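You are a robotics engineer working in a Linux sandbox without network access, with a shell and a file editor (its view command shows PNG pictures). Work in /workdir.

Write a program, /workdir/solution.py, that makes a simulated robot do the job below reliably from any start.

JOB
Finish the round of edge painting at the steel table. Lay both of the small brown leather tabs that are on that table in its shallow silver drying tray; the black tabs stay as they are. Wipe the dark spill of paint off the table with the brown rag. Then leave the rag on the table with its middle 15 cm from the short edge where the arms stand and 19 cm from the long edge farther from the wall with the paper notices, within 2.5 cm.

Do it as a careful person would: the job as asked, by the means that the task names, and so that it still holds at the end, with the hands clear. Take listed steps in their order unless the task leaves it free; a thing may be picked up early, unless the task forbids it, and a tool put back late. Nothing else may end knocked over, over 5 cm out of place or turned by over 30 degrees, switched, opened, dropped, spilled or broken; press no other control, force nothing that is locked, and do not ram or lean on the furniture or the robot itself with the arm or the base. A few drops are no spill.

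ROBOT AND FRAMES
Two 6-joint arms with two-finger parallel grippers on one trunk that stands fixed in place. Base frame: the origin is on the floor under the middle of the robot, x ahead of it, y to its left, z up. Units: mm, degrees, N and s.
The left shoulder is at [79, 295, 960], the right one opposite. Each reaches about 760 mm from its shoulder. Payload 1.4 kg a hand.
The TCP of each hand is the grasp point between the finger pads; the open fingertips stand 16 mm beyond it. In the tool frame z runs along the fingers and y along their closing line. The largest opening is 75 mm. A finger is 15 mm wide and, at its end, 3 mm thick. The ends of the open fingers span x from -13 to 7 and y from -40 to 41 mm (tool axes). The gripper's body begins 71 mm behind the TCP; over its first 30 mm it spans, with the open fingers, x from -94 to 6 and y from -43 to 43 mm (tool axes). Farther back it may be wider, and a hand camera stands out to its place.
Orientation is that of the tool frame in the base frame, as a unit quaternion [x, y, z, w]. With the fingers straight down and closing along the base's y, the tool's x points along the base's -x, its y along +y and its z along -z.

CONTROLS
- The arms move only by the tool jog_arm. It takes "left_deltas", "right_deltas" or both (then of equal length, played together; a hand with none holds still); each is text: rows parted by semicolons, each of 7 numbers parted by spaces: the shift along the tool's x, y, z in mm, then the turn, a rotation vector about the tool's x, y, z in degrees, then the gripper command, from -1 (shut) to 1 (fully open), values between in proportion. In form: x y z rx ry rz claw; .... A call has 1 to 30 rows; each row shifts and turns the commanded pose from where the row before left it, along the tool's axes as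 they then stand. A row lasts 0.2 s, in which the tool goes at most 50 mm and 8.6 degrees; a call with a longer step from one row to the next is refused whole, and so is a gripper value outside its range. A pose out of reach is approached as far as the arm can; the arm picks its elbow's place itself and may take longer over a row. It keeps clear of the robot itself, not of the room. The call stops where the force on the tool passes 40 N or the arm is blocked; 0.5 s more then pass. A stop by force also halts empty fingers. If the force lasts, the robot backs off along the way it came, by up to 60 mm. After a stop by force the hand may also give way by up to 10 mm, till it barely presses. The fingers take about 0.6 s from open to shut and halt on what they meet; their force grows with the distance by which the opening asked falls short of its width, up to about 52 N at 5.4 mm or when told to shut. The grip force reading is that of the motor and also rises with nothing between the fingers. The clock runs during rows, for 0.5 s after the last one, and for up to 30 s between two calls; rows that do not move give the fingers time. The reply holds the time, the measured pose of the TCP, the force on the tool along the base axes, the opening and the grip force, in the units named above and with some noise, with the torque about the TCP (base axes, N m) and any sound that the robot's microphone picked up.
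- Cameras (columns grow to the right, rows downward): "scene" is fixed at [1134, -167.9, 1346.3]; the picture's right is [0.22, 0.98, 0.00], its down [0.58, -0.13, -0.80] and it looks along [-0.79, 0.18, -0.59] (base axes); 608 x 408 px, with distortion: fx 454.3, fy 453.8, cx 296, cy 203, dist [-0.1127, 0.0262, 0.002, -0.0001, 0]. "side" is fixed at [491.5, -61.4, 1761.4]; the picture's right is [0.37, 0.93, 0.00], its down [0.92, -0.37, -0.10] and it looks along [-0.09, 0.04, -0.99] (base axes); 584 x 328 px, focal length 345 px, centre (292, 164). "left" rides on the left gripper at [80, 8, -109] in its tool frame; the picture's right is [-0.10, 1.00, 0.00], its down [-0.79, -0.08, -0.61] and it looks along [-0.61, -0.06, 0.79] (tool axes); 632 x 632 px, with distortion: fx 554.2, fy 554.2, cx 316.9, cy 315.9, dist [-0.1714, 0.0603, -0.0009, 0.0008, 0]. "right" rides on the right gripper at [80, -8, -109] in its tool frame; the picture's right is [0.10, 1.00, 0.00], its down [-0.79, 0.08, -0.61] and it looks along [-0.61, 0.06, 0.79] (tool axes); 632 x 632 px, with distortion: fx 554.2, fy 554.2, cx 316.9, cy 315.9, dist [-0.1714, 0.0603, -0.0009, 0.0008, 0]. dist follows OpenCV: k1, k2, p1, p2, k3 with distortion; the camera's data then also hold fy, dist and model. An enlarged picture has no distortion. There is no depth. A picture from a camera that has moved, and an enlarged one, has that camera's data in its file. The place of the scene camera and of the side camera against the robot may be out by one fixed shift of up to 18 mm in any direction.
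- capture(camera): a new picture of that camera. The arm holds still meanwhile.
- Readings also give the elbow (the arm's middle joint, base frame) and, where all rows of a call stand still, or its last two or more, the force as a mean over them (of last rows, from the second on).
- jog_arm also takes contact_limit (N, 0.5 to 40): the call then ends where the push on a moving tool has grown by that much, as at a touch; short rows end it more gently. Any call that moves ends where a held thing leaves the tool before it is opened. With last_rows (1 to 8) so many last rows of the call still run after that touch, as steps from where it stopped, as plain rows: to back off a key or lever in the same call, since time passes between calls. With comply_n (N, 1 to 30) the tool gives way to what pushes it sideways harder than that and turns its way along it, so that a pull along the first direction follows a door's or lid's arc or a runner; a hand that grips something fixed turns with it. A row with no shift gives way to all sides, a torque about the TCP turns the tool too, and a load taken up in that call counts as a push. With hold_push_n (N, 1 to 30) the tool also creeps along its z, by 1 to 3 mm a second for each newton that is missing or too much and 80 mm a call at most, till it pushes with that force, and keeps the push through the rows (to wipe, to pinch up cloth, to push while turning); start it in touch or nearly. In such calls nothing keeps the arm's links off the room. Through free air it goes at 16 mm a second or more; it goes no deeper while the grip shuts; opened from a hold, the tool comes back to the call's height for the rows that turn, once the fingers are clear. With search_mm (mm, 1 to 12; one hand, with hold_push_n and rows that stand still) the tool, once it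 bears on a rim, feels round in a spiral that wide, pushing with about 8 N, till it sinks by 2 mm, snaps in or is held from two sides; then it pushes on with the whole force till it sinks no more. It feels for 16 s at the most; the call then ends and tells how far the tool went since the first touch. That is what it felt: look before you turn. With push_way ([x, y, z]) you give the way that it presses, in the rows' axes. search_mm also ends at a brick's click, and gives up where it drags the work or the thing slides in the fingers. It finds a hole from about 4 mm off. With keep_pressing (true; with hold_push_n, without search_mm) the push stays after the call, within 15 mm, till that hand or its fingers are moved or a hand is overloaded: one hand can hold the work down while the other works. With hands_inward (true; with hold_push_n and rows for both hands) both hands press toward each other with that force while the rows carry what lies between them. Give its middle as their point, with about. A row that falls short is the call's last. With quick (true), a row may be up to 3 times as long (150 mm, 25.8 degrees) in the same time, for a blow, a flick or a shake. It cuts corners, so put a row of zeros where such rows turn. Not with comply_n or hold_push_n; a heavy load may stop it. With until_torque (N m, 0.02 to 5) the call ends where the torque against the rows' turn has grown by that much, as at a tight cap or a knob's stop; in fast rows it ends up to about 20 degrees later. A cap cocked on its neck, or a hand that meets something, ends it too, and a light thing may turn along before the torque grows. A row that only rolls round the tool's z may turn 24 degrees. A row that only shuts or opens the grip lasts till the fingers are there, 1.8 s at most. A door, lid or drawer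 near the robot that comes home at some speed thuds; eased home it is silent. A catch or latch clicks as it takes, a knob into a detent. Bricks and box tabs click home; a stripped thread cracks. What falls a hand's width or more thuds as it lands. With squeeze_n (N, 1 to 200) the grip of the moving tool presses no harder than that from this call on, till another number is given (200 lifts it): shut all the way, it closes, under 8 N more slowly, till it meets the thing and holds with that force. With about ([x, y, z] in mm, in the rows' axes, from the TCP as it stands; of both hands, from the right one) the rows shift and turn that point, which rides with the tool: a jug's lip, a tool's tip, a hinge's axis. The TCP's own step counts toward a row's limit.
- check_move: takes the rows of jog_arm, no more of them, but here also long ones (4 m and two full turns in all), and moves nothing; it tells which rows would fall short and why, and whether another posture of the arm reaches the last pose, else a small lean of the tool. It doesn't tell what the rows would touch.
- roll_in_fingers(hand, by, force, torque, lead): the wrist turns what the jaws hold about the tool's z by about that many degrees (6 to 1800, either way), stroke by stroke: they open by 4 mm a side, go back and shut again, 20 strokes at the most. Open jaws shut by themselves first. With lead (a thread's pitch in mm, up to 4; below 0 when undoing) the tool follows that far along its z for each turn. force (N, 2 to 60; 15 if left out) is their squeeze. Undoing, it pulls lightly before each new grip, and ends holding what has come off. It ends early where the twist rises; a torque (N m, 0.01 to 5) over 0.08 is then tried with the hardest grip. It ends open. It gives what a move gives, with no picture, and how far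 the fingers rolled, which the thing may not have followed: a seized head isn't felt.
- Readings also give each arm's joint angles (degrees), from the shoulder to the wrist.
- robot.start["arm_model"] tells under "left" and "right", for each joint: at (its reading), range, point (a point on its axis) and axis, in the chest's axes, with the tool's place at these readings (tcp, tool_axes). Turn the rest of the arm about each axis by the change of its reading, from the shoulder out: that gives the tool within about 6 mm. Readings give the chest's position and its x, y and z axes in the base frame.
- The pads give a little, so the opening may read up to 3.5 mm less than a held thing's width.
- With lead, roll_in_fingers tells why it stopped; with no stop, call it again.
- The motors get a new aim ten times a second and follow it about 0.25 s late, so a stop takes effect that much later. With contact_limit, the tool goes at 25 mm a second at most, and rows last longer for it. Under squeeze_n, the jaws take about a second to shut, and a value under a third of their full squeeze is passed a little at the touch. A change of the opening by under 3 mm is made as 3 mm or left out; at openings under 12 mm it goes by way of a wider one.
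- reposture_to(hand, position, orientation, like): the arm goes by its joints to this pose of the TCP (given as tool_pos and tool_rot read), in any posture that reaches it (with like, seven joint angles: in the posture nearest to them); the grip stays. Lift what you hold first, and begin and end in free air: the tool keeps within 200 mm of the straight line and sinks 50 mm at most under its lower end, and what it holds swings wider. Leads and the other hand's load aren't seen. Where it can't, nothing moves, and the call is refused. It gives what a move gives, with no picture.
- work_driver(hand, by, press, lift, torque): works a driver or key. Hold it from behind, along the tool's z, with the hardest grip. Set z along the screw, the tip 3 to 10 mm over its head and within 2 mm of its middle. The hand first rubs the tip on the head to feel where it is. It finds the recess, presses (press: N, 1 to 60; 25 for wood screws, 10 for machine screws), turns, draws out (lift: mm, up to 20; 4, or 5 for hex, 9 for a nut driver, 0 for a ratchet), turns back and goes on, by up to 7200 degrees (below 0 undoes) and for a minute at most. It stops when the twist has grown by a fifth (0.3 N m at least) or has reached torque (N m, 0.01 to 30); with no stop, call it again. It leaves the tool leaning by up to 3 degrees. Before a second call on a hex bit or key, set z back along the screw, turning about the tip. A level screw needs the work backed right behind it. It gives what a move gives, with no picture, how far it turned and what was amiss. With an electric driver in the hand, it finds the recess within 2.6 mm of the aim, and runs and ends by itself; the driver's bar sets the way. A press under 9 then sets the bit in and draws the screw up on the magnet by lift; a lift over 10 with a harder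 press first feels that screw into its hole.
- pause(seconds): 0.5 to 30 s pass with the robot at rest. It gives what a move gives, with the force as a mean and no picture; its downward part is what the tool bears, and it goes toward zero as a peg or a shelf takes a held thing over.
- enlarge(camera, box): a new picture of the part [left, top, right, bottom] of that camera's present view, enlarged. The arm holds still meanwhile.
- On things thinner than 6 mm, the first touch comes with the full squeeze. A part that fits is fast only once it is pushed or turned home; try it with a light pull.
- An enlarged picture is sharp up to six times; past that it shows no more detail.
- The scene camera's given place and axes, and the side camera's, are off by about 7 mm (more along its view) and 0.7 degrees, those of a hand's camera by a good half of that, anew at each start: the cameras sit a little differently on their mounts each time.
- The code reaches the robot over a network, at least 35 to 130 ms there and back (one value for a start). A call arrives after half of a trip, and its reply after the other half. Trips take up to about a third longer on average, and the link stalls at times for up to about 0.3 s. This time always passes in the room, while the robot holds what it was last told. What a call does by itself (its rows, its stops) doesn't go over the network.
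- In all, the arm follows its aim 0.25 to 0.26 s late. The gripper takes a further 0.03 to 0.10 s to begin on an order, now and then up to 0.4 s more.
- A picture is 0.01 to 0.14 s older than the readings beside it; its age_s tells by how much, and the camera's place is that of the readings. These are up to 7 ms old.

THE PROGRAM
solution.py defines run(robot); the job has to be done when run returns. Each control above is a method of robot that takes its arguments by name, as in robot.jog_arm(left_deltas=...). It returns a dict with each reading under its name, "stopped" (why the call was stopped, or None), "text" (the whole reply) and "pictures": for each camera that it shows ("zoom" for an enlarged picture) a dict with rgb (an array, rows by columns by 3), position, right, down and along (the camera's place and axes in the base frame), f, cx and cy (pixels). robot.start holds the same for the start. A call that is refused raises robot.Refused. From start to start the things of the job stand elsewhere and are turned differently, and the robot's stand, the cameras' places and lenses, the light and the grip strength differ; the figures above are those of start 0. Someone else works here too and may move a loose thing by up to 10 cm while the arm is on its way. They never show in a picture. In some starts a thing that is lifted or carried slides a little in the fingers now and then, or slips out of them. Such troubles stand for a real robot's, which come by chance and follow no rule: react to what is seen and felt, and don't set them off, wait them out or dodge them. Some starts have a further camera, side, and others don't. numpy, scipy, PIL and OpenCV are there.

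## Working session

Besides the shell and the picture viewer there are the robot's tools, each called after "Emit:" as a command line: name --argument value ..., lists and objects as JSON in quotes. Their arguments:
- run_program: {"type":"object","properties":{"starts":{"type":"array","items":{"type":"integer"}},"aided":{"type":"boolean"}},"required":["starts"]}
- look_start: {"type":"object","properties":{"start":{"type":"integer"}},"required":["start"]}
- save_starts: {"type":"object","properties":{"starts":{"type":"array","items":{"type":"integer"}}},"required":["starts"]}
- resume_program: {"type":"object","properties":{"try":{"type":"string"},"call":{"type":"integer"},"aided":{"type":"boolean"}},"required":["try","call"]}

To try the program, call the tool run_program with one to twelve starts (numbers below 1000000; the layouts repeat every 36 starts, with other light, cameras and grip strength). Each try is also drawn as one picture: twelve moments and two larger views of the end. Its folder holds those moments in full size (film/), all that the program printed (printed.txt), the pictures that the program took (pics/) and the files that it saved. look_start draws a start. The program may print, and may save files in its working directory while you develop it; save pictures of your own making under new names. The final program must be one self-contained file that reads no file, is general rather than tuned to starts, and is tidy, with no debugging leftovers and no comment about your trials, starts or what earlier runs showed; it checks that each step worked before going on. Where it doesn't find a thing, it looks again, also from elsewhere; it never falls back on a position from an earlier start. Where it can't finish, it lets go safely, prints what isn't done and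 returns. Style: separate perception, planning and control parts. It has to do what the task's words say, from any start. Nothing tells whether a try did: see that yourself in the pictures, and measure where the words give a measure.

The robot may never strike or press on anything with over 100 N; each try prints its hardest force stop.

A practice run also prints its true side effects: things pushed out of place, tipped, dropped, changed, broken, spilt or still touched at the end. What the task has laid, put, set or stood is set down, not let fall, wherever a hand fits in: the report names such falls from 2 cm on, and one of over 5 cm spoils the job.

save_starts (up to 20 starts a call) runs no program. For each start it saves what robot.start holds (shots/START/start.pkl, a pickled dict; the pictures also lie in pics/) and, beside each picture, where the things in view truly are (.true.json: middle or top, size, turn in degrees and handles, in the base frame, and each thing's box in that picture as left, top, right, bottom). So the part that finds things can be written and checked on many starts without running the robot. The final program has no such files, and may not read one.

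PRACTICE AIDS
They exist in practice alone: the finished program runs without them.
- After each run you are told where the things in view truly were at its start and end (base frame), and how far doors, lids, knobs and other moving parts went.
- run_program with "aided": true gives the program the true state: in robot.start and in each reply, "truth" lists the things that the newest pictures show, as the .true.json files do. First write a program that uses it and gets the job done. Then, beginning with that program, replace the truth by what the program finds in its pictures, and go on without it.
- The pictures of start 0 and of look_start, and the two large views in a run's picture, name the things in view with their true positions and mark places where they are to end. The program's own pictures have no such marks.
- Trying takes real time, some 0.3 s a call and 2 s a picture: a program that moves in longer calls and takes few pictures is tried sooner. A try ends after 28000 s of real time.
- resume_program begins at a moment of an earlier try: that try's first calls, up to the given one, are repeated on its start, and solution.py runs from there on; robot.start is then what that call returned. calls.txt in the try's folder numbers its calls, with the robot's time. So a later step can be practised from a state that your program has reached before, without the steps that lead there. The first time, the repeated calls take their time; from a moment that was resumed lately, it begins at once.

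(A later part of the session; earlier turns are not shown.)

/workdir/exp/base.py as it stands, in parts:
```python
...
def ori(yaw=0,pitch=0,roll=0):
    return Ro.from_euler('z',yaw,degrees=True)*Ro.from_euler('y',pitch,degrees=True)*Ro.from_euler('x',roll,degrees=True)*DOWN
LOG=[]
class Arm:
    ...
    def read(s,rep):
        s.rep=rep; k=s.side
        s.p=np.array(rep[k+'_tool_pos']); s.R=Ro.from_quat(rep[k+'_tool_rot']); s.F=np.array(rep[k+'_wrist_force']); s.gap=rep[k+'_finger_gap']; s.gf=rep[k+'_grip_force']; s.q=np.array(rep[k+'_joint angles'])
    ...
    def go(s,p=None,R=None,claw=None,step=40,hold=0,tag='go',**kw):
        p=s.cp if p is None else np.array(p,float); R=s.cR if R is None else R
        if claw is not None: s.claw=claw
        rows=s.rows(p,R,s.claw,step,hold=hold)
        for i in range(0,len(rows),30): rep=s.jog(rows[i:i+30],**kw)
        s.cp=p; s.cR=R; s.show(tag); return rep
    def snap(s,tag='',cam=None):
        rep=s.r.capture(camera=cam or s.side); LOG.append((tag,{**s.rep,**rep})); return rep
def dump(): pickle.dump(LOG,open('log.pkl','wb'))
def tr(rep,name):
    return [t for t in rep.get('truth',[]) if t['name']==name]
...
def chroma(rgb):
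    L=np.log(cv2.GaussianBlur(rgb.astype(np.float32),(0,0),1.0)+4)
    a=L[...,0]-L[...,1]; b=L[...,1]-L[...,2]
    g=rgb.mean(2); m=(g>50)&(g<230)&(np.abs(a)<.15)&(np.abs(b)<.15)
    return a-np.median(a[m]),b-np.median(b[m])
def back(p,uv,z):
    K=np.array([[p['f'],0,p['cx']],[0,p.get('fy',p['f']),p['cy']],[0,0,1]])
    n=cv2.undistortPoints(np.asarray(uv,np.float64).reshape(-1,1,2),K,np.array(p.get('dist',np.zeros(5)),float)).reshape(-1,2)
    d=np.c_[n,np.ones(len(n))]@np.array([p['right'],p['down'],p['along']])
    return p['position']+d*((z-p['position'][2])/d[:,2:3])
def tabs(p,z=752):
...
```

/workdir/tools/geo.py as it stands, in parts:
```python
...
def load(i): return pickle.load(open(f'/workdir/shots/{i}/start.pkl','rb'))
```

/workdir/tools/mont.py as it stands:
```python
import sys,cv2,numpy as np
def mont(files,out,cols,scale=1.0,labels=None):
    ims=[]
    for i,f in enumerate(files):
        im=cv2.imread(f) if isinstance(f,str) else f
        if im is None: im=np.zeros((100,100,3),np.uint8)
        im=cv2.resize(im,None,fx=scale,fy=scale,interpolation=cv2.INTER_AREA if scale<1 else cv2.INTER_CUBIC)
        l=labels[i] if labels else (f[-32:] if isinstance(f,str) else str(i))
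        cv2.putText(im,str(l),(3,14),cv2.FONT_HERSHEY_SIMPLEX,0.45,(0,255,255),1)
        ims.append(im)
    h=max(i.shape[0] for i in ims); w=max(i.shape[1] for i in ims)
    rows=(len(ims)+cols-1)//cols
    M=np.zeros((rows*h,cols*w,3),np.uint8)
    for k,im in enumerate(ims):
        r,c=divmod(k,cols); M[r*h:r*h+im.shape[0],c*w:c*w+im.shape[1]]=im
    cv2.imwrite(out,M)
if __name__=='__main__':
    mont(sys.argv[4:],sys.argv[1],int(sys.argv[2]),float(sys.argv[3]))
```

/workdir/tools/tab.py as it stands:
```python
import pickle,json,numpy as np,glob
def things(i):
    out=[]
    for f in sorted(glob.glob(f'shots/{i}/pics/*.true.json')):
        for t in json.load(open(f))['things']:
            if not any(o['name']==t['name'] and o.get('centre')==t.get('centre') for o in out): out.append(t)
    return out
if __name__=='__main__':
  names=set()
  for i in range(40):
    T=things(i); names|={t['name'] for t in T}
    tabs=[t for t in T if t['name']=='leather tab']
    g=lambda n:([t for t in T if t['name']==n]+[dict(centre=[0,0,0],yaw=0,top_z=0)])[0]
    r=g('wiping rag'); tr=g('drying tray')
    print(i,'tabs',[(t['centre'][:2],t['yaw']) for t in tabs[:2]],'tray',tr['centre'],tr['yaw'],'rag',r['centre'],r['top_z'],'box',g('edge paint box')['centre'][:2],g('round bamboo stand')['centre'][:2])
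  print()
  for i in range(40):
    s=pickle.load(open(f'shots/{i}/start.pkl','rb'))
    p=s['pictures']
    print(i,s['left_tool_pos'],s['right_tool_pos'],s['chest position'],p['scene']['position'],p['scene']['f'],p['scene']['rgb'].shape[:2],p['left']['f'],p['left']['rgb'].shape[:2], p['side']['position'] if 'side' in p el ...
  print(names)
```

View /workdir/view/a.png

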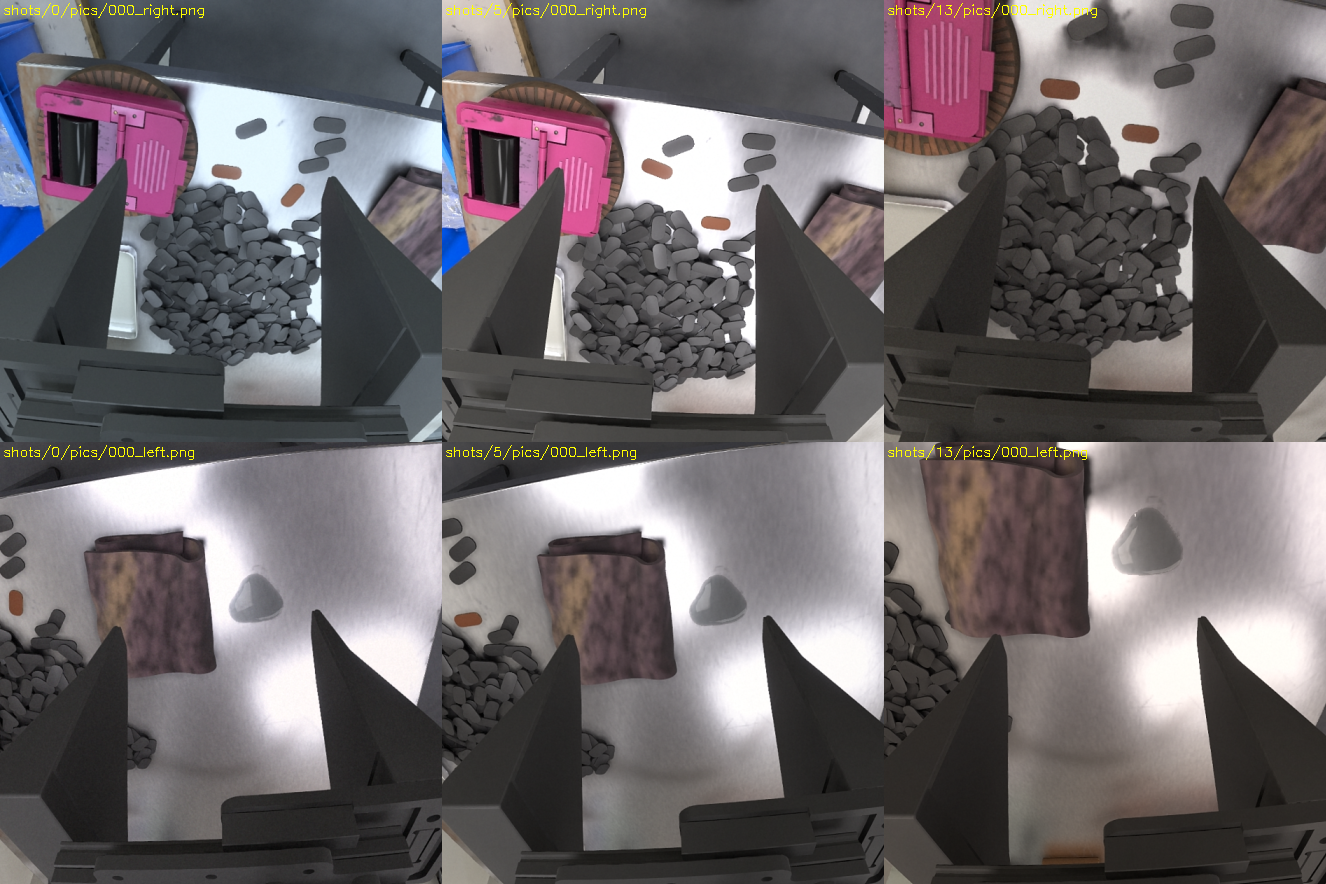

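```bash
cd /workdir; cat > /tmp/v.py <<'E'
import sys; sys.path.insert(0,'tools')
from geo import *
exec(open('exp/base.py').read())
ims=[];lab=[]
for s in(5,1,13):
    L=dict(pickle.load(open(f'runs/010_start{s}/log.pkl','rb')))
    for t in('s9','s3'):
        ims.append(L[t]['pictures']['right']['rgb'][...,::-1].copy()); lab.append(f'{s} {t}')
mont([ims[i] for i in(0,2,4,1,3,5)],'view/a.png',3,0.8,[lab[i] for i in(0,2,4,1,3,5)])
print(L['start']['arm_model']['right'])
E
python3 /tmp/v.py; cat runs/010_start5/printed.txt | cut -c1-220 | head -20
```

```text
{'at': [33.58, 20.2, 0.0, 89.43, 70.05, 89.46, 33.46], 'range': [[-148.0, 173.0], [-88.0, 118.0], [0.0, 0.0], [2.0, 175.0], [-88.0, 88.0], [2.0, 178.0], [-118.0, 118.0]], 'point': [[60.0, -300.0, -40.9], [76.6, -288.9, 0.0], [76.6, -288.9, 0.0], [152.6, -238.5, 247.8], [361.7, -99.7, 222.0], [394.9, -77.7, 148.2], [362.0, -99.1, 112.7]], 'axis': [[0.0, 0.0, 1.0], [-0.5531, 0.8331, 0.0], [0.0, 0.0, 0.0], [-0.5531, 0.8331, 0.0], [-0.5531, 0.8331, 0.0], [-0.8331, -0.553, -0.0055], [-0.0006, 0.0109, -0.9999]], 'slides': [False, False, False, False, False, False, False], 'tcp': [317.9, -97.8, -18.3], 'tool_axes': [[-1.0, -0.0021, 0.0006], [-0.002, 0.9999, 0.0109], [-0.0006, 0.0109, -0.9999]]}
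s0         t=1.4 p=[348.  -43.1 934.1] err=[-2.   1.9  4.1] rerr=[ 0.5 -0.6  0. ] F=[-4.5 -3.9 -0.6] gap=56.1 gf=0.0 q=[37.8 33.2  0.  72.  74.1 90.  37.8] stop=None
s1         t=2.7 p=[311.   -6.2 933.9] err=[-0.7  0.9  3.9] rerr=[ 0.2 -0.2 -0.3] F=[-1.4 -1.7  0.1] gap=56.1 gf=0.1 q=[45.5 33.8  0.  71.2 74.8 90.  37.8] stop=None
s2         t=4.1 p=[382.1 -88.7 931.7] err=[-0.6 -0.9  1.7] rerr=[ 0.3 -0.7  0.1] F=[-5.6 -1.9 -1.7] gap=56.1 gf=0.2 q=[29.4 33.   0.  72.8 73.4 90.1 37.3] stop=None
s3         t=5.6 p=[387.9 -47.  862.5] err=[-2.1 -2.   2.5] rerr=[ 0.  -0.1 -0.5] F=[-7.3 -5.9 -0.7] gap=56.1 gf=0.2 q=[34.2 43.5  0.  71.4 65.  90.1 34.7] stop=None
s4         t=7.7 p=[392.1 -45.2 862.8] err=[ 2.1 -0.2  2.8] rerr=[ 0.3 -0.5 -0.3] F=[2.1 2.1 0.6] gap=56.1 gf=0.1 q=[38.2 46.2  0.  66.5 66.7 90.1 -6.5] stop=None
s5         t=9.7 p=[388.8 -46.6 855.5] err=[-1.2 -1.6 -4.5] rerr=[-0.4  0.4 -0.5] F=[5.6 4.9 0.1] gap=56.1 gf=0.2 q=[ 42.1  43.1   0.   73.7  63.8  90.  -47.4] stop=None
s6         t=11.0 p=[362.1 -12.5 855.5] err=[ 0.6 -0.6 -4.5] rerr=[-0.3  0.3 -0.4] F=[ 0.5  1.  -1.2] gap=56.1 gf=0.1 q=[ 48.   43.4   0.   73.2  63.8  90.  -47.6] stop=None
s7         t=12.4 p=[411.8 -81.2 854.2] err=[-3.  -0.3 -5.8] rerr=[-0.4  0.3  0.2] F=[-1.  -0.7 -0.4] gap=56.1 gf=0.1 q=[ 36.4  42.8   0.   74.5  63.2  90.1 -47.8] stop=None
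s8         t=13.7 p=[390.4 -44.7 827. ] err=[0.4 0.3 7. ] rerr=[ 0.5 -0.5 -0.1] F=[1.3 0.7 0.5] gap=56.1 gf=0.1 q=[ 42.2  44.2   0.   78.4  56.6  90.  -47.7] stop=None
s9         t=14.8 p=[390.4 -44.6 794. ] err=[0.4 0.4 4. ] rerr=[ 0.3 -0.3 -0.2] F=[-0.5  1.5  1. ] gap=56.1 gf=0.1 q=[ 42.2  47.4   0.   80.8  51.4  90.  -47.7] stop=None
s10        t=16.0 p=[388.4 -46.9 832. ] err=[-1.6 -1.9 -8. ] rerr=[-0.6  0.7 -0.2] F=[ 0.1 -0.3 -1.8] gap=56.1 gf=0.1 q=[ 42.1  44.9   0.   76.3  59.8  90.  -47.7] stop=None
s11        t=17.3 p=[390.4 -43.8 843. ] err=[0.4 1.2 3. ] rerr=[ 0.3 -1.   0.1] F=[-4.2 -3.  -0.1] gap=56.1 gf=0.1 q=[ 40.5  49.4   0.   65.8  70.   85.2 -49.8] stop=None
s12        t=18.7 p=[389.7 -46.1 836.4] err=[-0.3 -1.1 -3.6] rerr=[-0.3  0.7  0.2] F=[ 4.3  4.4 -0.9] gap=56.1 gf=0.1 q=[ 44.1  39.3   0.   85.3  50.4  95.3 -46.3] stop=None
s13        t=20.8 p=[390.1 -44.3 855.2] err=[ 0.1  0.7 -4.8] rerr=[-0.1 -0.1 -0.3] F=[ 3.4  2.6 -1.8] gap=56.1 gf=0.1 q=[ 43.9  36.    0.   85.9  58.2  90.2 -90.8] stop=None
s14        t=24.6 p=[389.4 -44.7 854.7] err=[-0.6  0.3 -5.3] rerr=[-0.4  0.7  0.6] F=[2.5 2.4 0. ] gap=56.1 gf=0.1 q=[38.4 28.8  0.  97.  35.8 95.9 16.8] stop=None
s15        t=27.3 p=[389.9 -45.1 862. ] err=[-0.1 -0.1  2. ] rerr=[ 0.1 -0.4  0.4] F=[-7.1 -3.5 -0.8] gap=56.1 gf=0.0 q=[31.9 37.4  0.  81.8 60.4 90.2 76.4] stop=None
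repo       t=28.4 p=[391.6 -45.9 882.8] err=[ 1.6 -0.9  2.8] rerr=[ 0.3 -0.8 -0.5] F=[-0.5  0.   0.1] gap=56.1 gf=0.2 q=[34.1 42.8  0.  67.8 68.6 90.2 34.6] stop=None
0.5, 0.0, 0.1]
right_wrist_torque: [-0.02, -0.01, -0.08]
right_finger_gap: 56.1
```

View /workdir/view/a.png

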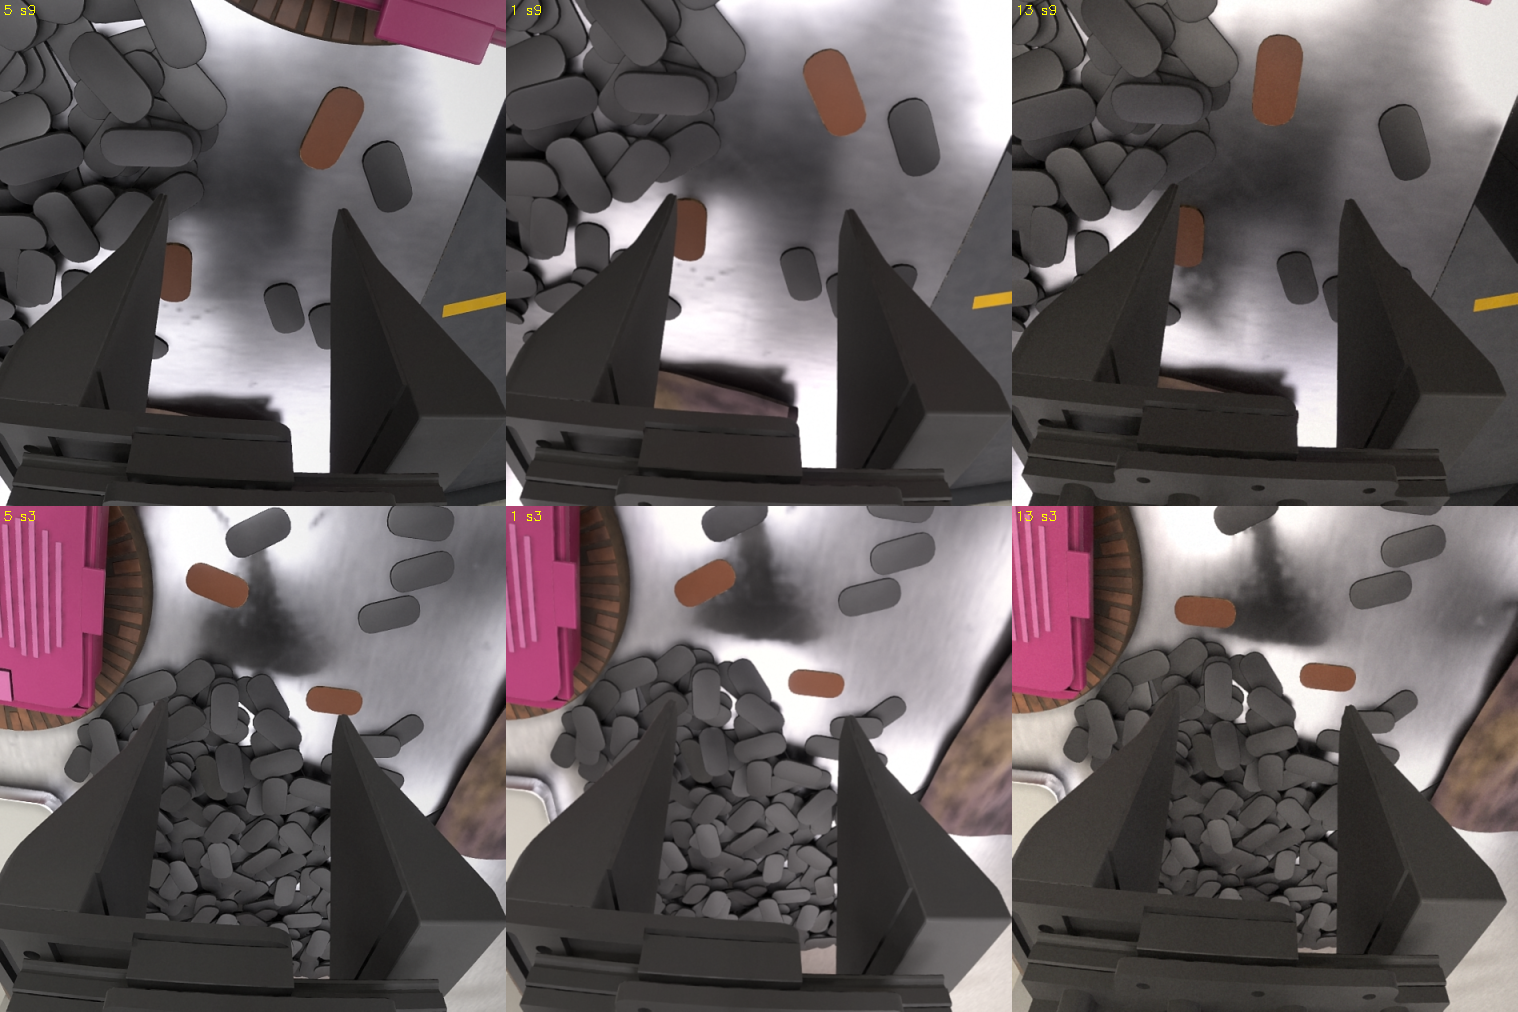

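```bash
cd /workdir; cat > exp/e6.py <<'E'
def proj(p,X):
    R=np.array([p['right'],p['down'],p['along']]); t=np.array(p['position'])
    c=(np.asarray(X,float)-t)@R.T
    x,y=c[...,0]/c[...,2],c[...,1]/c[...,2]
    k1,k2,p1,p2,k3=p.get('dist',np.zeros(5))
    r2=x*x+y*y; g=1+k1*r2+k2*r2**2+k3*r2**3
    return np.stack([p['f']*(x*g+2*p1*x*y+p2*(r2+2*x*x))+p['cx'],p.get('fy',p['f'])*(y*g+p1*(r2+2*y*y)+2*p2*x*y)+p['cy']],-1)
def run(robot):
    a=Arm(robot,'right'); a.show=lambda tag='':None
    LOG.append(('start',robot.start))
    def zoom(tag,u,h):
        u=np.clip(u,h,632-h); box=[int(u[0]-h),int(u[1]-h),int(u[0]+h),int(u[1]+h)]
        rep=robot.enlarge(camera='right',box=box); LOG.append((tag,{**a.rep,**rep,'box':box}))
    T=tr(robot.start,'leather tab')[:2]
    for k,t in enumerate(T):
        c=np.array(t['centre'][:2]); yaw=(t['yaw']+50)%180-50; cmd=c.copy()
        for z,claw in((860,1),(815,0.2),(788,-0.2)):
            a.go([*cmd,z],ori(yaw),claw=claw,hold=2)
            p=a.snap(f't{k}z{z}')['pictures']['right']; B=tabs(p)
            if not B: continue
            c,ang,area,sz=min(B,key=lambda t:np.linalg.norm(t[0]-c))
            zoom(f't{k}z{z}Z',proj(p,[*c,752]),22*554/np.linalg.norm(p['position']-[*c,752])+8)
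            cmd=a.cp[:2]+c-(a.p+a.R.apply([2,0,16]))[:2]; yaw=(ang+50)%180-50
        a.go([*cmd,860])
    c=np.array(tr(robot.start,'drying tray')[0]['centre'][:2])
    a.go([c[0]-110,c[1],880],ori(0,-20)); a.go([c[0]-50,c[1],815],ori(0,-25))
    for claw in(1,0.2,-0.3,-1):
        a.go(claw=claw,hold=4); p=a.snap(f'f{claw}')['pictures']['right']
        if claw in(-0.3,1):
            for s in(-1,1): zoom(f'f{claw}Z{s}',proj(p,a.p+a.R.apply([4,s*a.gap/2,12])),53)
    a.show=None
    dump()
E
cat exp/base.py exp/e6.py > solution.py
```

```text
(no output)
```

Emit:
run_program --starts '[5,13,8]' --aided true

```text
start 5: the program ran to its end; ended at 25 s after 34 calls; force stops 0; side effects: none; picture: runs/011_start5/film.png
truly, at the start (base frame, mm): leather tab middle [367.0, -85.0, 751.0], turned -106.0 degrees; drying tray middle [600.0, -245.0, 758.0], turned 0.0 degrees; leather tab middle [422.0, -15.0, 751.0], turned -90.0 degrees; wiping rag middle [436.0, 143.0, 760.0], its own corners [[357.0, 187.0, 759.0], [362.0, 91.0, 762.0], [510.0, 70.0, 757.0], [502.0, 163.0, 760.0]], 39% lying open; steel table top [930.0, 80.0, 750.0], turned -90.0 degrees; pink paint box flap middle [364.0, -152.0, 807.0], turned to -0.0 degrees (shut 0.0, open 115.0); leather tab middle [340.0, -68.0, 751.0], turned -58.0 degrees; edge paint box middle [360.0, -194.0, 788.0], turned -95.0 degrees; pink box roller middle [358.0, -224.0, 794.0], turned to 0.0 degrees (shut 0.0, open 360.0); leather tab middle [324.0, 7.0, 751.0], turned -88.0 degrees; leather tab middle [346.0, 14.0, 751.0], turned -66.0 degrees; leather tab middle [370.0, 3.0, 751.0], turned -68.0 degrees; round bamboo stand middle [374.0, -198.0, 759.0], turned -90.0 degrees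; leather tab middle [419.0, -96.0, 754.0], turned -45.0 degrees; leather tab middle [423.0, -82.0, 753.0], turned -13.0 degrees; leather tab middle [432.0, -75.0, 759.0], turned 2.0 degrees
truly, at the end (base frame, mm): leather tab middle [367.0, -85.0, 751.0], turned -106.0 degrees; drying tray middle [600.0, -245.0, 758.0], turned 0.0 degrees; leather tab middle [422.0, -15.0, 751.0], turned -90.0 degrees; wiping rag middle [436.0, 143.0, 760.0], its own corners [[357.0, 187.0, 759.0], [362.0, 91.0, 762.0], [510.0, 70.0, 757.0], [502.0, 163.0, 760.0]], 39% lying open; steel table top [930.0, 80.0, 750.0], turned -90.0 degrees; leather tab middle [560.0, -157.0, 754.0], turned 63.0 degrees; leather tab middle [592.0, -163.0, 760.0], turned 22.0 degrees; leather tab middle [539.0, -155.0, 751.0], turned -28.0 degrees; leather tab middle [591.0, -157.0, 764.0], turned 36.0 degrees; leather tab middle [570.0, -155.0, 752.0], turned 8.0 degrees; leather tab middle [593.0, -158.0, 759.0], turned -10.0 degrees; leather tab middle [599.0, -161.0, 756.0], turned 21.0 degrees; leather tab middle [615.0, -165.0, 761.0], turned -21.0 degrees; leather tab middle [601.0, -156.0, 755.0], turned 4.0 degrees; leather tab middle [484.0, -164.0, 753.0], turned -30.0 degrees; leather tab middle [611.0, -162.0, 752.0], turned -7.0 degrees
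truly, parts that move: pink paint box flap turns from 0 (shut) to 115 (open) degrees: -0 at the start, -0 to -0 on the way, -0 at the end; pink box roller turns from 0 (shut) to 360 (open) degrees: 0 at the start, 0 to 0 on the way, 0 at the end

start 13: the program ran to its end; ended at 25 s after 34 calls; force stops 0; side effects: none; picture: runs/011_start13/film.png
truly, at the start (base frame, mm): leather tab middle [342.0, -135.0, 751.0], turned -90.0 degrees; drying tray middle [550.0, -295.0, 758.0], turned 0.0 degrees; leather tab middle [372.0, -65.0, 751.0], turned -90.0 degrees; wiping rag middle [386.0, 93.0, 760.0], its own corners [[307.0, 137.0, 759.0], [312.0, 41.0, 762.0], [460.0, 20.0, 757.0], [452.0, 113.0, 760.0]], 39% lying open; steel table top [880.0, 30.0, 750.0], turned -90.0 degrees; pink paint box flap middle [314.0, -202.0, 807.0], turned to -0.0 degrees (shut 0.0, open 115.0); leather tab middle [290.0, -118.0, 751.0], turned -58.0 degrees; leather tab middle [382.0, -125.0, 759.0], turned 2.0 degrees; leather tab middle [376.0, -102.0, 754.0], turned 37.0 degrees; leather tab middle [379.0, -128.0, 755.0], turned -7.0 degrees; leather tab middle [391.0, -94.0, 758.0], turned 54.0 degrees; leather tab middle [320.0, -47.0, 751.0], turned -68.0 degrees; leather tab middle [369.0, -146.0, 754.0], turned -45.0 degrees; leather tab middle [373.0, -132.0, 753.0], turned -13.0 degrees; leather tab middle [377.0, -108.0, 751.0], turned 51.0 degrees; leather tab middle [393.0, -125.0, 756.0], turned 56.0 degrees
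truly, at the end (base frame, mm): leather tab middle [342.0, -135.0, 751.0], turned -90.0 degrees; drying tray middle [550.0, -295.0, 758.0], turned 0.0 degrees; leather tab middle [372.0, -65.0, 751.0], turned -90.0 degrees; wiping rag middle [386.0, 93.0, 760.0], its own corners [[307.0, 137.0, 759.0], [312.0, 41.0, 762.0], [460.0, 20.0, 757.0], [452.0, 113.0, 760.0]], 39% lying open; steel table top [880.0, 30.0, 750.0], turned -90.0 degrees; leather tab middle [510.0, -207.0, 754.0], turned 63.0 degrees; leather tab middle [542.0, -213.0, 760.0], turned 22.0 degrees; leather tab middle [489.0, -205.0, 751.0], turned -28.0 degrees; leather tab middle [541.0, -207.0, 764.0], turned 36.0 degrees; leather tab middle [520.0, -205.0, 752.0], turned 8.0 degrees; leather tab middle [543.0, -208.0, 759.0], turned -10.0 degrees; leather tab middle [549.0, -211.0, 756.0], turned 21.0 degrees; leather tab middle [565.0, -215.0, 761.0], turned -21.0 degrees; leather tab middle [434.0, -214.0, 753.0], turned -30.0 degrees; leather tab middle [472.0, -193.0, 754.0], turned 49.0 degrees; leather tab middle [561.0, -212.0, 752.0], turned -7.0 degrees
truly, parts that move: pink paint box flap turns from 0 (shut) to 115 (open) degrees: -0 at the start, -0 to -0 on the way, -0 at the end; pink box roller turns from 0 (shut) to 360 (open) degrees: 0 at the start, 0 to 0 on the way, 0 at the end

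start 8: the program ran to its end; ended at 27 s after 34 calls; force stops 0; side effects: none; picture: runs/011_start8/film.png
truly, at the start (base frame, mm): leather tab middle [369.0, -74.0, 751.0], turned 62.0 degrees; drying tray middle [600.0, -245.0, 758.0], turned 0.0 degrees; leather tab middle [422.0, -15.0, 751.0], turned -90.0 degrees; wiping rag middle [436.0, 143.0, 760.0], its own corners [[357.0, 187.0, 759.0], [362.0, 91.0, 762.0], [510.0, 70.0, 757.0], [502.0, 163.0, 760.0]], 39% lying open; steel table top [930.0, 80.0, 750.0], turned -90.0 degrees; pink paint box flap middle [364.0, -152.0, 807.0], turned to -0.0 degrees (shut 0.0, open 115.0); edge paint box middle [360.0, -194.0, 788.0], turned -95.0 degrees; pink box roller middle [358.0, -224.0, 794.0], turned to 0.0 degrees (shut 0.0, open 360.0); leather tab middle [340.0, -68.0, 751.0], turned -58.0 degrees; round bamboo stand middle [374.0, -199.0, 759.0], turned -90.0 degrees; leather tab middle [419.0, -96.0, 754.0], turned -45.0 degrees; leather tab middle [425.0, -118.0, 755.0], turned -63.0 degrees; leather tab middle [432.0, -76.0, 759.0], turned 2.0 degrees; leather tab middle [423.0, -82.0, 753.0], turned -13.0 degrees; leather tab middle [429.0, -78.0, 755.0], turned -7.0 degrees; leather tab middle [443.0, -99.0, 759.0], turned -43.0 degrees
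truly, at the end (base frame, mm): leather tab middle [369.0, -74.0, 751.0], turned 62.0 degrees; drying tray middle [600.0, -245.0, 758.0], turned 0.0 degrees; leather tab middle [422.0, -15.0, 751.0], turned -90.0 degrees; wiping rag middle [436.0, 143.0, 760.0], its own corners [[357.0, 187.0, 759.0], [362.0, 91.0, 762.0], [510.0, 70.0, 757.0], [502.0, 163.0, 760.0]], 39% lying open; steel table top [930.0, 80.0, 750.0], turned -90.0 degrees; leather tab middle [560.0, -157.0, 754.0], turned 63.0 degrees; leather tab middle [592.0, -163.0, 760.0], turned 22.0 degrees; leather tab middle [539.0, -155.0, 751.0], turned -28.0 degrees; leather tab middle [591.0, -157.0, 764.0], turned 36.0 degrees; leather tab middle [570.0, -156.0, 752.0], turned 8.0 degrees; leather tab middle [593.0, -158.0, 759.0], turned -10.0 degrees; leather tab middle [599.0, -161.0, 756.0], turned 21.0 degrees; leather tab middle [484.0, -164.0, 753.0], turned -30.0 degrees; leather tab middle [615.0, -165.0, 761.0], turned -21.0 degrees; leather tab middle [522.0, -143.0, 754.0], turned 49.0 degrees; leather tab middle [549.0, -139.0, 751.0], turned -33.0 degrees
truly, parts that move: pink paint box flap turns from 0 (shut) to 115 (open) degrees: -0 at the start, -0 to -0 on the way, -0 at the end; pink box roller turns from 0 (shut) to 360 (open) degrees: 0 at the start, 0 to 0 on the way, 0 at the end
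```

```bash
cd /workdir; cat > /tmp/v.py <<'E'
import sys; sys.path.insert(0,'tools')
from geo import *
exec(open('exp/base.py').read())
L=pickle.load(open(f'runs/011_start5/log.pkl','rb'))
ims=[];lab=[]
for t,r in L[1:]:
    for k,p in r['pictures'].items():
        if t in('t0z860Z','t0z815Z','t0z788','t0z788Z','t1z788','t1z788Z','f1','f-0.3','f-1','f-0.3Z-1','f-0.3Z1','f1Z1'):
            ims.append(cv2.resize(p['rgb'][...,::-1].copy(),(632,632),interpolation=cv2.INTER_AREA)); lab.append(t)
            if k=='zoom': print(t,p['rgb'].shape,{a:b for a,b in p.items() if a!='rgb'},r['box'])
mont(ims,'view/a.png',4,0.65,lab)
E
python3 /tmp/v.py | cut -c1-420 | head -3
```

```text
t0z860Z (632, 632, 3) {'position': array([ 348.7, -162.3,  973.4]), 'right': array([-1. ,  0.2, -0. ]), 'down': array([0.1, 0.8, 0.6]), 'along': array([ 0.1,  0.6, -0.8]), 'f': 2913.3, 'cx': 359.0, 'cy': 1048.0, 'age_s': 0.019} [251, 121, 367, 237]
t0z815Z (632, 632, 3) {'position': array([ 354.6, -145.9,  929. ]), 'right': array([-1. ,  0.2, -0. ]), 'down': array([0.2, 0.8, 0.6]), 'along': array([ 0.1,  0.6, -0.8]), 'f': 2400.8, 'cx': 251.1, 'cy': 883.1, 'age_s': 0.041} [261, 117, 402, 258]
t0z788Z (632, 632, 3) {'position': array([ 352.2, -140.5,  902.4]), 'right': array([-1. ,  0.2, -0. ]), 'down': array([0.2, 0.8, 0.6]), 'along': array([ 0.1,  0.6, -0.8]), 'f': 2123.0, 'cx': 254.5, 'cy': 761.7, 'age_s': 0.029} [252, 122, 413, 282]
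```

View /workdir/view/a.png

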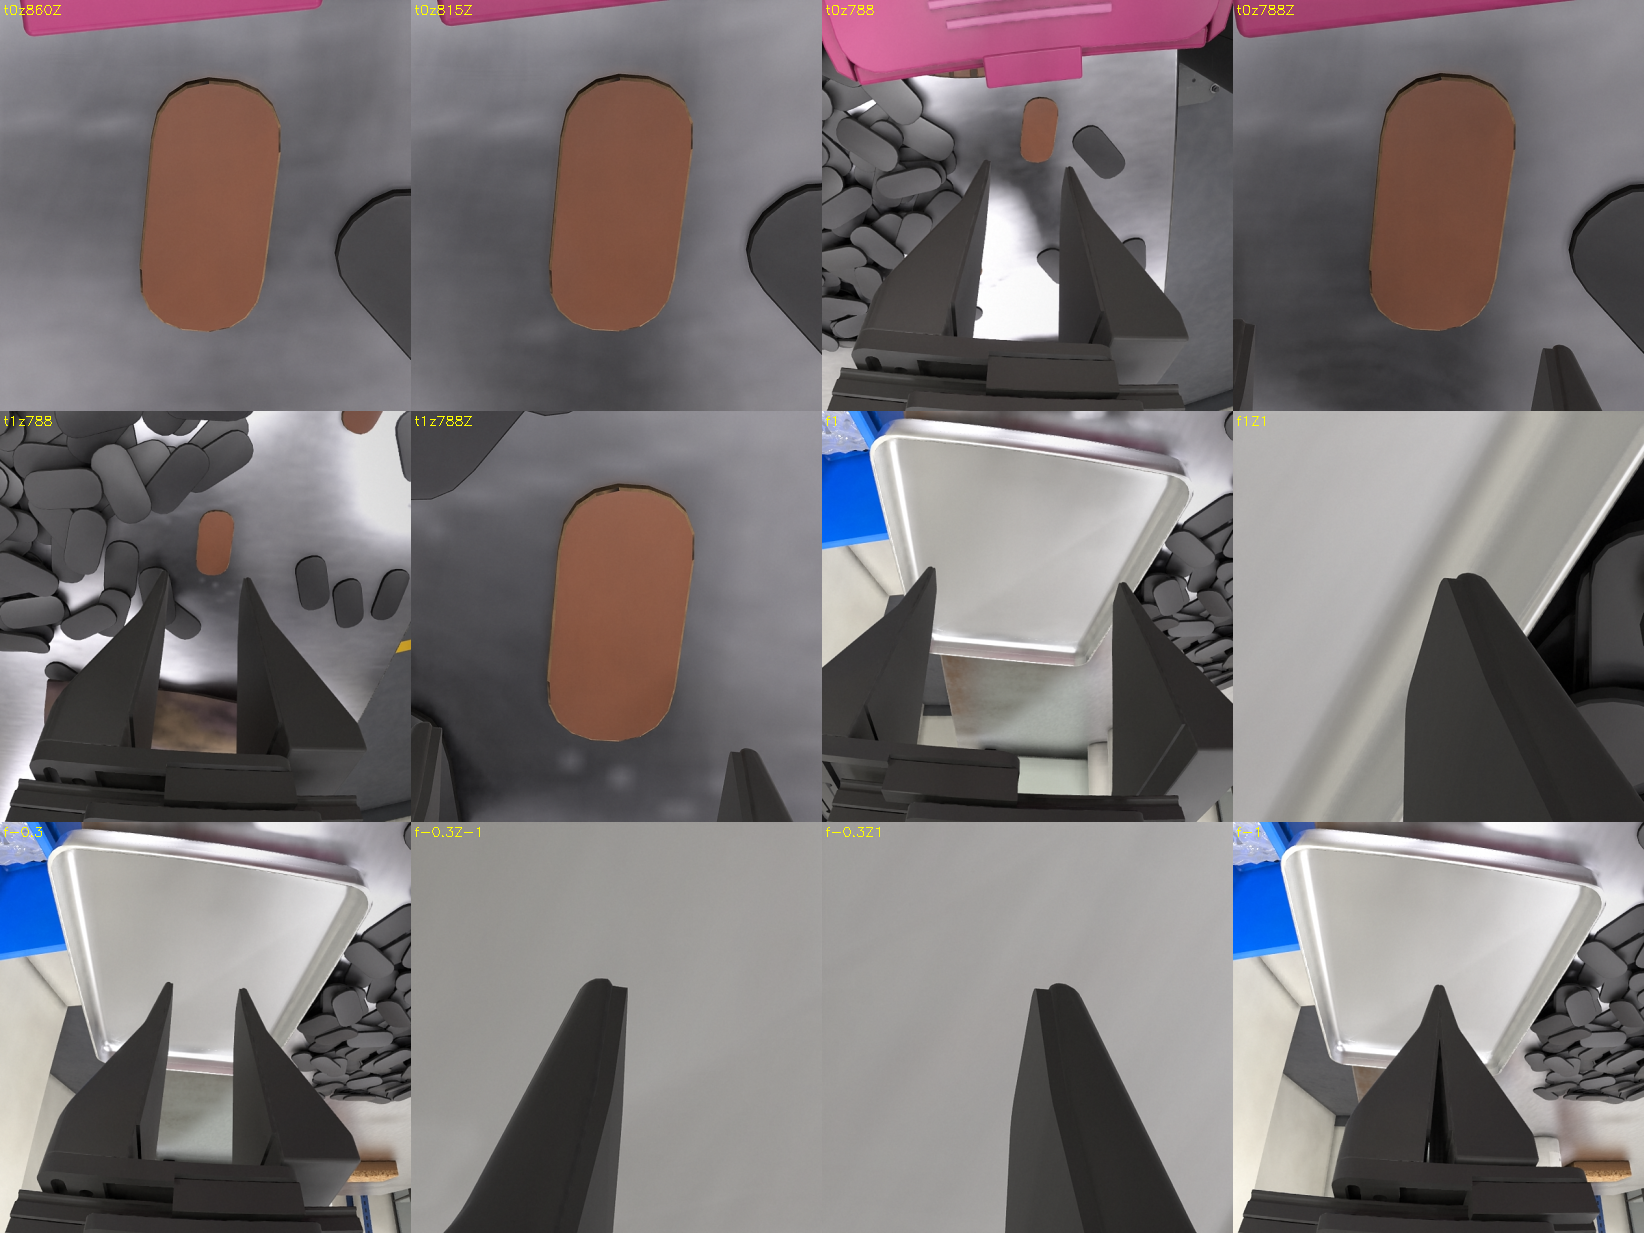

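```bash
cd /workdir; cat > tools/tabfit.py <<'E'
import sys; sys.path.insert(0,'/workdir/tools')
from geo import *
from scipy.optimize import least_squares
from scipy.ndimage import map_coordinates
exec(open('/workdir/exp/base.py').read())
def rays(p,uv):
    K=np.array([[p['f'],0,p['cx']],[0,p.get('fy',p['f']),p['cy']],[0,0,1]])
    n=cv2.undistortPoints(np.asarray(uv,np.float64).reshape(-1,1,2),K,np.array(p.get('dist',np.zeros(5)),float)).reshape(-1,2)
    return np.c_[n,np.ones(len(n))]@np.array([p['right'],p['down'],p['along']])
def rims(p,n=120):
    a,b=chroma(p['rgb']); m=((a>.2)&(b>.07)).astype(np.uint8); out=[]
    m=cv2.morphologyEx(m,cv2.MORPH_OPEN,np.ones((3,3),np.uint8))
    I=cv2.GaussianBlur(p['rgb'].astype(np.float32),(0,0),1.0); B=I[...,0]-I[...,2]
    for c in cv2.findContours(m,cv2.RETR_EXTERNAL,cv2.CHAIN_APPROX_NONE)[0]:
        if len(c)<60: continue
        P=back(p,c[:,0],752)[:,:2].astype(np.float32); M=cv2.moments(P)
        if not 340<M['m00']<700: continue
        c=c[:,0].astype(float)
        if c.min()<3 or c.max()>628: continue
        from scipy.ndimage import gaussian_filter1d
        c=gaussian_filter1d(c,len(c)/100,axis=0,mode='wrap'); t=np.roll(c,-1,0)-np.roll(c,1,0); N=np.c_[-t[:,1],t[:,0]]; N/=np.linalg.norm(N,axis=1,keepdims=True)
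        if ((c-c.mean(0))*N).sum()<0: N=-N
        i=np.linspace(0,len(c),n,endpoint=False).astype(int); c,N=c[i],N[i]
        w=max(5,np.linalg.norm(np.ptp(c,axis=0))/40); s=np.linspace(-w,w,41); Q=c[:,None]+s[None,:,None]*N[:,None]
        pr=map_coordinates(B,[Q[...,1],Q[...,0]],order=1); pr=(pr-pr[:,-4:].mean(1,keepdims=True)); pr/=pr[:,:4].mean(1,keepdims=True)
        off=-w+np.clip(pr,0,1)[:,1:].sum(1)*(s[1]-s[0])
        j=np.argmax(pr<.5,1); k=np.arange(n); off=s[j-1]+(s[1]-s[0])*(pr[k,j-1]-.5)/(pr[k,j-1]-pr[k,j])
        out.append((c+off[:,None]*N,np.array([M['m10'],M['m01']])/M['m00'],0.5*np.arctan2(2*M['mu11'],M['mu20']-M['mu02'])))
    return out
def local(p,uv,v):
    R=Ro.from_rotvec([v[3],v[4],0])*Ro.from_rotvec([0,0,v[5]]); d=R.inv().apply(rays(p,uv)); o=R.inv().apply(p['position']-v[:3])
    return (o-d*(o[2]/d[:,2:3]))[:,:2]
def sdf(P,L,W,r):
    q=np.abs(P)-[L/2-r,W/2-r]; return np.linalg.norm(np.maximum(q,0),axis=1)+np.minimum(q.max(1),0)-r
if __name__=='__main__':
  np.set_printoptions(precision=2)
  D=[]
  for s in(5,13,8):
    for t,r in pickle.load(open(f'runs/011_start{s}/log.pkl','rb'))[1:]:
        if t[0]=='t' and t[-1]=='Z':
            p=r['pictures']['zoom']; R=rims(p)
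            if R: D.append((s,t,p,*R[0]))
  x0=np.r_[30.3,15.4,6.5,np.concatenate([[*d[4],752,0,0,d[5]] for d in D])]
  f=lambda x:np.concatenate([sdf(local(d[2],d[3],x[3+6*i:9+6*i]),*x[:3]) for i,d in enumerate(D)]+[[x[0]-30.3]])
  x=least_squares(f,x0,x_scale=np.r_[1,1,1,[1,1,1,.02,.02,.02]*len(D)],loss='soft_l1',f_scale=.1).x
  print(x[:3]); im=np.zeros((700,1300,3),np.uint8)
  for i,d in enumerate(D):
    v=x[3+6*i:9+6*i]; P=local(d[2],d[3],v); print(d[0],d[1],v[:3],np.degrees(v[3:]),np.std(sdf(P,*x[:3])).round(3))
    if np.cos(v[5]-np.arctan2(*(v[:2]-d[2]['position'][:2])[::-1]))<0: P=-P
    for q in P: cv2.circle(im,(int(650+q[0]*40),int(350+q[1]*40)),1,(0,255,0) if 't0' in d[1] else (0,128,255))
  cv2.imwrite('view/a.png',im)
E
python3 tools/tabfit.py
```

```text
[8.06 3.93 1.75]
5 t0z860Z [ 354.45 -138.34  918.56] [ 0.6  -5.67 72.98] 0.021
5 t0z815Z [ 357.55 -125.78  884.95] [ 0.9  -4.98 73.27] 0.02
5 t0z788Z [ 355.07 -121.93  864.94] [ 1.13 -4.83 73.21] 0.021
5 t1z860Z [428.21 -71.5  917.58] [ 1.65 -5.33 88.94] 0.021
5 t1z815Z [424.41 -50.91 884.54] [ 1.82 -5.21 88.91] 0.021
5 t1z788Z [424.   -49.97 865.85] [ 2.01 -5.05 88.92] 0.021
13 t0z860Z [ 348.14 -192.83  913.07] [-0.05 -2.3  89.1 ] 0.02
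13 t0z815Z [ 349.86 -188.55  882.45] [ 0.02 -1.64 89.07] 0.019
13 t0z788Z [ 346.15 -188.73  862.64] [ 0.01 -1.52 88.98] 0.02
13 t1z860Z [ 379.14 -123.35  915.17] [-0.27 -2.73 89.16] 0.023
13 t1z815Z [ 377.32 -116.08  883.24] [ 0.28 -2.26 89.12] 0.02
13 t1z788Z [ 374.82 -117.77  862.  ] [ 0.38 -1.91 89.01] 0.019
8 t0z860Z [ 345.07 -131.83  916.13] [-1.23 -0.23 62.95] 0.021
8 t0z815Z [ 350.16 -125.97  885.86] [-1.54 -0.2  63.02] 0.019
8 t0z788Z [ 348.2  -128.23  865.75] [-0.37  0.84 62.77] 0.022
8 t1z860Z [427.23 -77.22 916.92] [ -0.63  -0.71 -89.34] 0.021
8 t1z815Z [427.81 -71.82 882.78] [ -0.52  -0.38 -89.33] 0.02
8 t1z788Z [428.95 -70.85 865.7 ] [ -0.59   0.09 -89.46] 0.019
```

View /workdir/view/a.png

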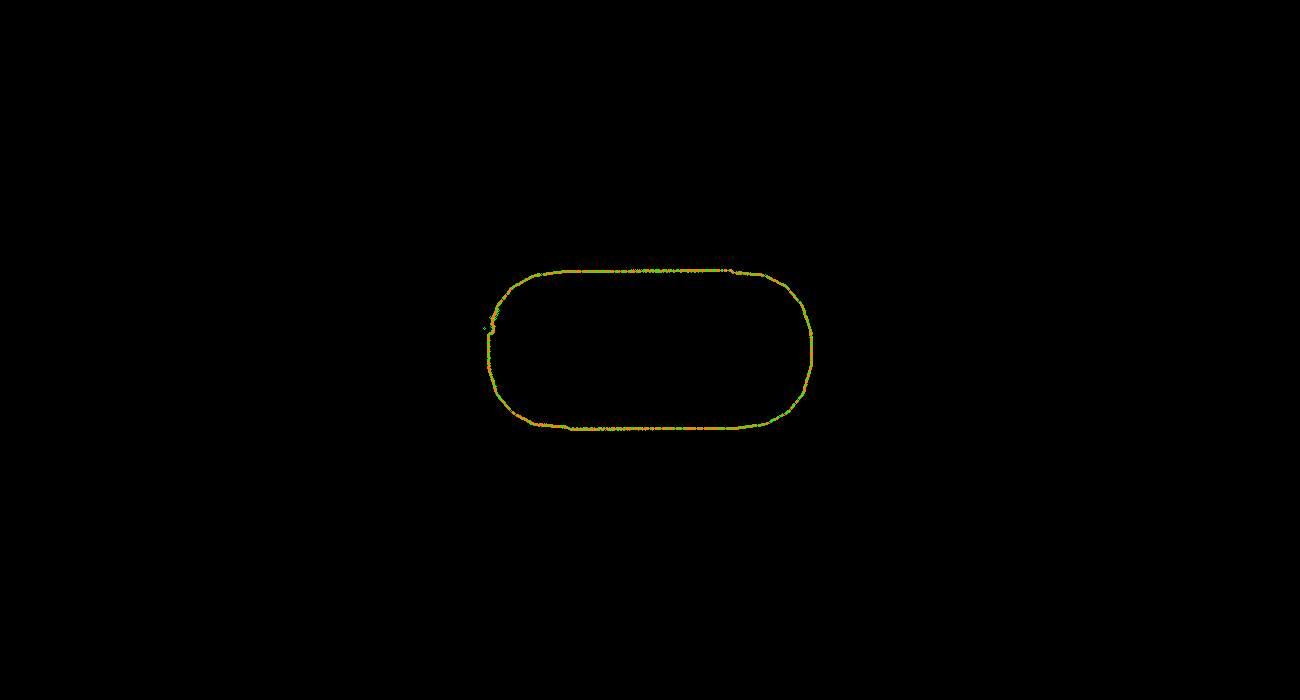

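```bash
cd /workdir; cat tools/tab.py | head -20; cat > /tmp/v.py <<'E'
import sys; sys.path.insert(0,'tools')
from geo import *
for i in range(36):
    T=things(i)
    tr=[t for t in T if t['name']=='drying tray'][0]; off=np.array(tr['centre'][:2])-[600,-245]
    B=[t for t in T if t['name']=='leather tab'][:2]
    print(i,off,[(tuple(np.array(t['centre'][:2])-off),round(t['yaw'])%180) for t in B], 'side' in load(i)['pictures'])
E
python3 /tmp/v.py | sed 's/np.float64//g' | cut -c1-120
```

```text
import pickle,json,numpy as np,glob
def things(i):
    out=[]
    for f in sorted(glob.glob(f'shots/{i}/pics/*.true.json')):
        for t in json.load(open(f))['things']:
            if not any(o['name']==t['name'] and o.get('centre')==t.get('centre') for o in out): out.append(t)
    return out
if __name__=='__main__':
  names=set()
  for i in range(40):
    T=things(i); names|={t['name'] for t in T}
    tabs=[t for t in T if t['name']=='leather tab']
    g=lambda n:([t for t in T if t['name']==n]+[dict(centre=[0,0,0],yaw=0,top_z=0)])[0]
    r=g('wiping rag'); tr=g('drying tray')
    print(i,'tabs',[(t['centre'][:2],t['yaw']) for t in tabs[:2]],'tray',tr['centre'],tr['yaw'],'rag',r['centre'],r['top_z'],'box',g('edge paint box')['centre'][:2],g('round bamboo stand')['centre'][:2])
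  print()
  for i in range(40):
    s=pickle.load(open(f'shots/{i}/start.pkl','rb'))
    p=s['pictures']
    print(i,s['left_tool_pos'],s['right_tool_pos'],s['chest position'],p['scene']['position'],p['scene']['f'],p['scene']['rgb'].shape[:2],p['left']['f'],p['left']['rgb'].shape[:2], p['side']['position'] if 'side' in p else None)
0 [0. 0.] [(((392.0), (-85.0)), 90), (((410.0), (-10.0)), 156)] True
1 [0. 0.] [(((373.0), (-80.0)), 123), (((422.0), (-15.0)), 90)] True
2 [ 0. 50.] [(((392.0), (-85.0)), 90), (((416.0), (-7.0)), 20)] True
3 [-50. -50.] [(((379.0), (-85.0)), 94), (((422.0), (-15.0)), 90)] True
4 [-50.  50.] [(((368.0), (-76.0)), 107), (((422.0), (-15.0)), 90)] True
5 [0. 0.] [(((367.0), (-85.0)), 74), (((422.0), (-15.0)), 90)] True
6 [50. 50.] [(((392.0), (-85.0)), 90), (((422.0), (-15.0)), 90)] True
7 [ 0. 50.] [(((372.0), (-85.0)), 171), (((422.0), (-15.0)), 90)] True
8 [0. 0.] [(((369.0), (-74.0)), 62), (((422.0), (-15.0)), 90)] True
9 [ 0. 50.] [(((372.0), (-81.0)), 108), (((422.0), (-15.0)), 90)] True
10 [50. 50.] [(((374.0), (-74.0)), 59), (((407.0), (-7.0)), 166)] True
11 [50.  0.] [(((378.0), (-84.0)), 86), (((422.0), (-15.0)), 90)] True
12 [ 50. -50.] [(((392.0), (-85.0)), 90), (((416.0), (-8.0)), 145)] True
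13 [-50. -50.] [(((392.0), (-85.0)), 90), (((422.0), (-15.0)), 90)] True
14 [-50.   0.] [(((392.0), (-85.0)), 90), (((416.0), (-8.0)), 35)] True
15 [-50. -50.] [(((374.0), (-87.0)), 134), (((422.0), (-15.0)), 90)] True
16 [0. 0.] [(((392.0), (-85.0)), 90), (((410.0), (-7.0)), 91)] True
17 [-50.  50.] [(((392.0), (-85.0)), 90), (((422.0), (-15.0)), 90)] True
18 [-50.   0.] [(((373.0), (-75.0)), 12), (((422.0), (-15.0)), 90)] True
19 [50.  0.] [(((392.0), (-85.0)), 90), (((422.0), (-15.0)), 90)] True
20 [ 50. -50.] [(((392.0), (-85.0)), 90), (((422.0), (-15.0)), 90)] True
21 [  0. -50.] [(((392.0), (-85.0)), 90), (((422.0), (-15.0)), 90)] True
22 [0. 0.] [(((392.0), (-85.0)), 90), (((422.0), (-15.0)), 90)] True
23 [50.  0.] [(((392.0), (-85.0)), 90), (((422.0), (-15.0)), 90)] True
24 [ 50. -50.] [(((392.0), (-85.0)), 90), (((422.0), (-15.0)), 90)] True
25 [  0. -50.] [(((392.0), (-85.0)), 90), (((422.0), (-15.0)), 90)] True
26 [0. 0.] [(((392.0), (-85.0)), 90), (((422.0), (-15.0)), 90)] True
27 [  0. -50.] [(((392.0), (-85.0)), 90), (((422.0), (-15.0)), 90)] True
28 [0. 0.] [(((392.0), (-85.0)), 90), (((422.0), (-15.0)), 90)] True
29 [  0. -50.] [(((392.0), (-85.0)), 90), (((422.0), (-15.0)), 90)] True
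30 [0. 0.] [(((392.0), (-85.0)), 90), (((422.0), (-15.0)), 90)] True
31 [0. 0.] [(((392.0), (-85.0)), 90), (((422.0), (-15.0)), 90)] True
32 [0. 0.] [(((392.0), (-85.0)), 90), (((422.0), (-15.0)), 90)] True
33 [0. 0.] [(((392.0), (-85.0)), 90), (((422.0), (-15.0)), 90)] True
34 [0. 0.] [(((392.0), (-85.0)), 90), (((422.0), (-15.0)), 90)] True
35 [0. 0.] [(((392.0), (-85.0)), 90), (((422.0), (-15.0)), 90)] True
```

```bash
cd /workdir; cat > /tmp/v2.py <<'E'
import sys; sys.path.insert(0,'tools')
from geo import *
ims=[]
for i in range(0,24):
    p=load(i)['pictures']['right']; im=p['rgb'][...,::-1]
    ims.append(np.hstack([im[200:300,130:210],im[220:320,430:510]]))
mont(ims,'view/a.png',4,2.2)
E
python3 /tmp/v2.py
```

```text
(no output)
```

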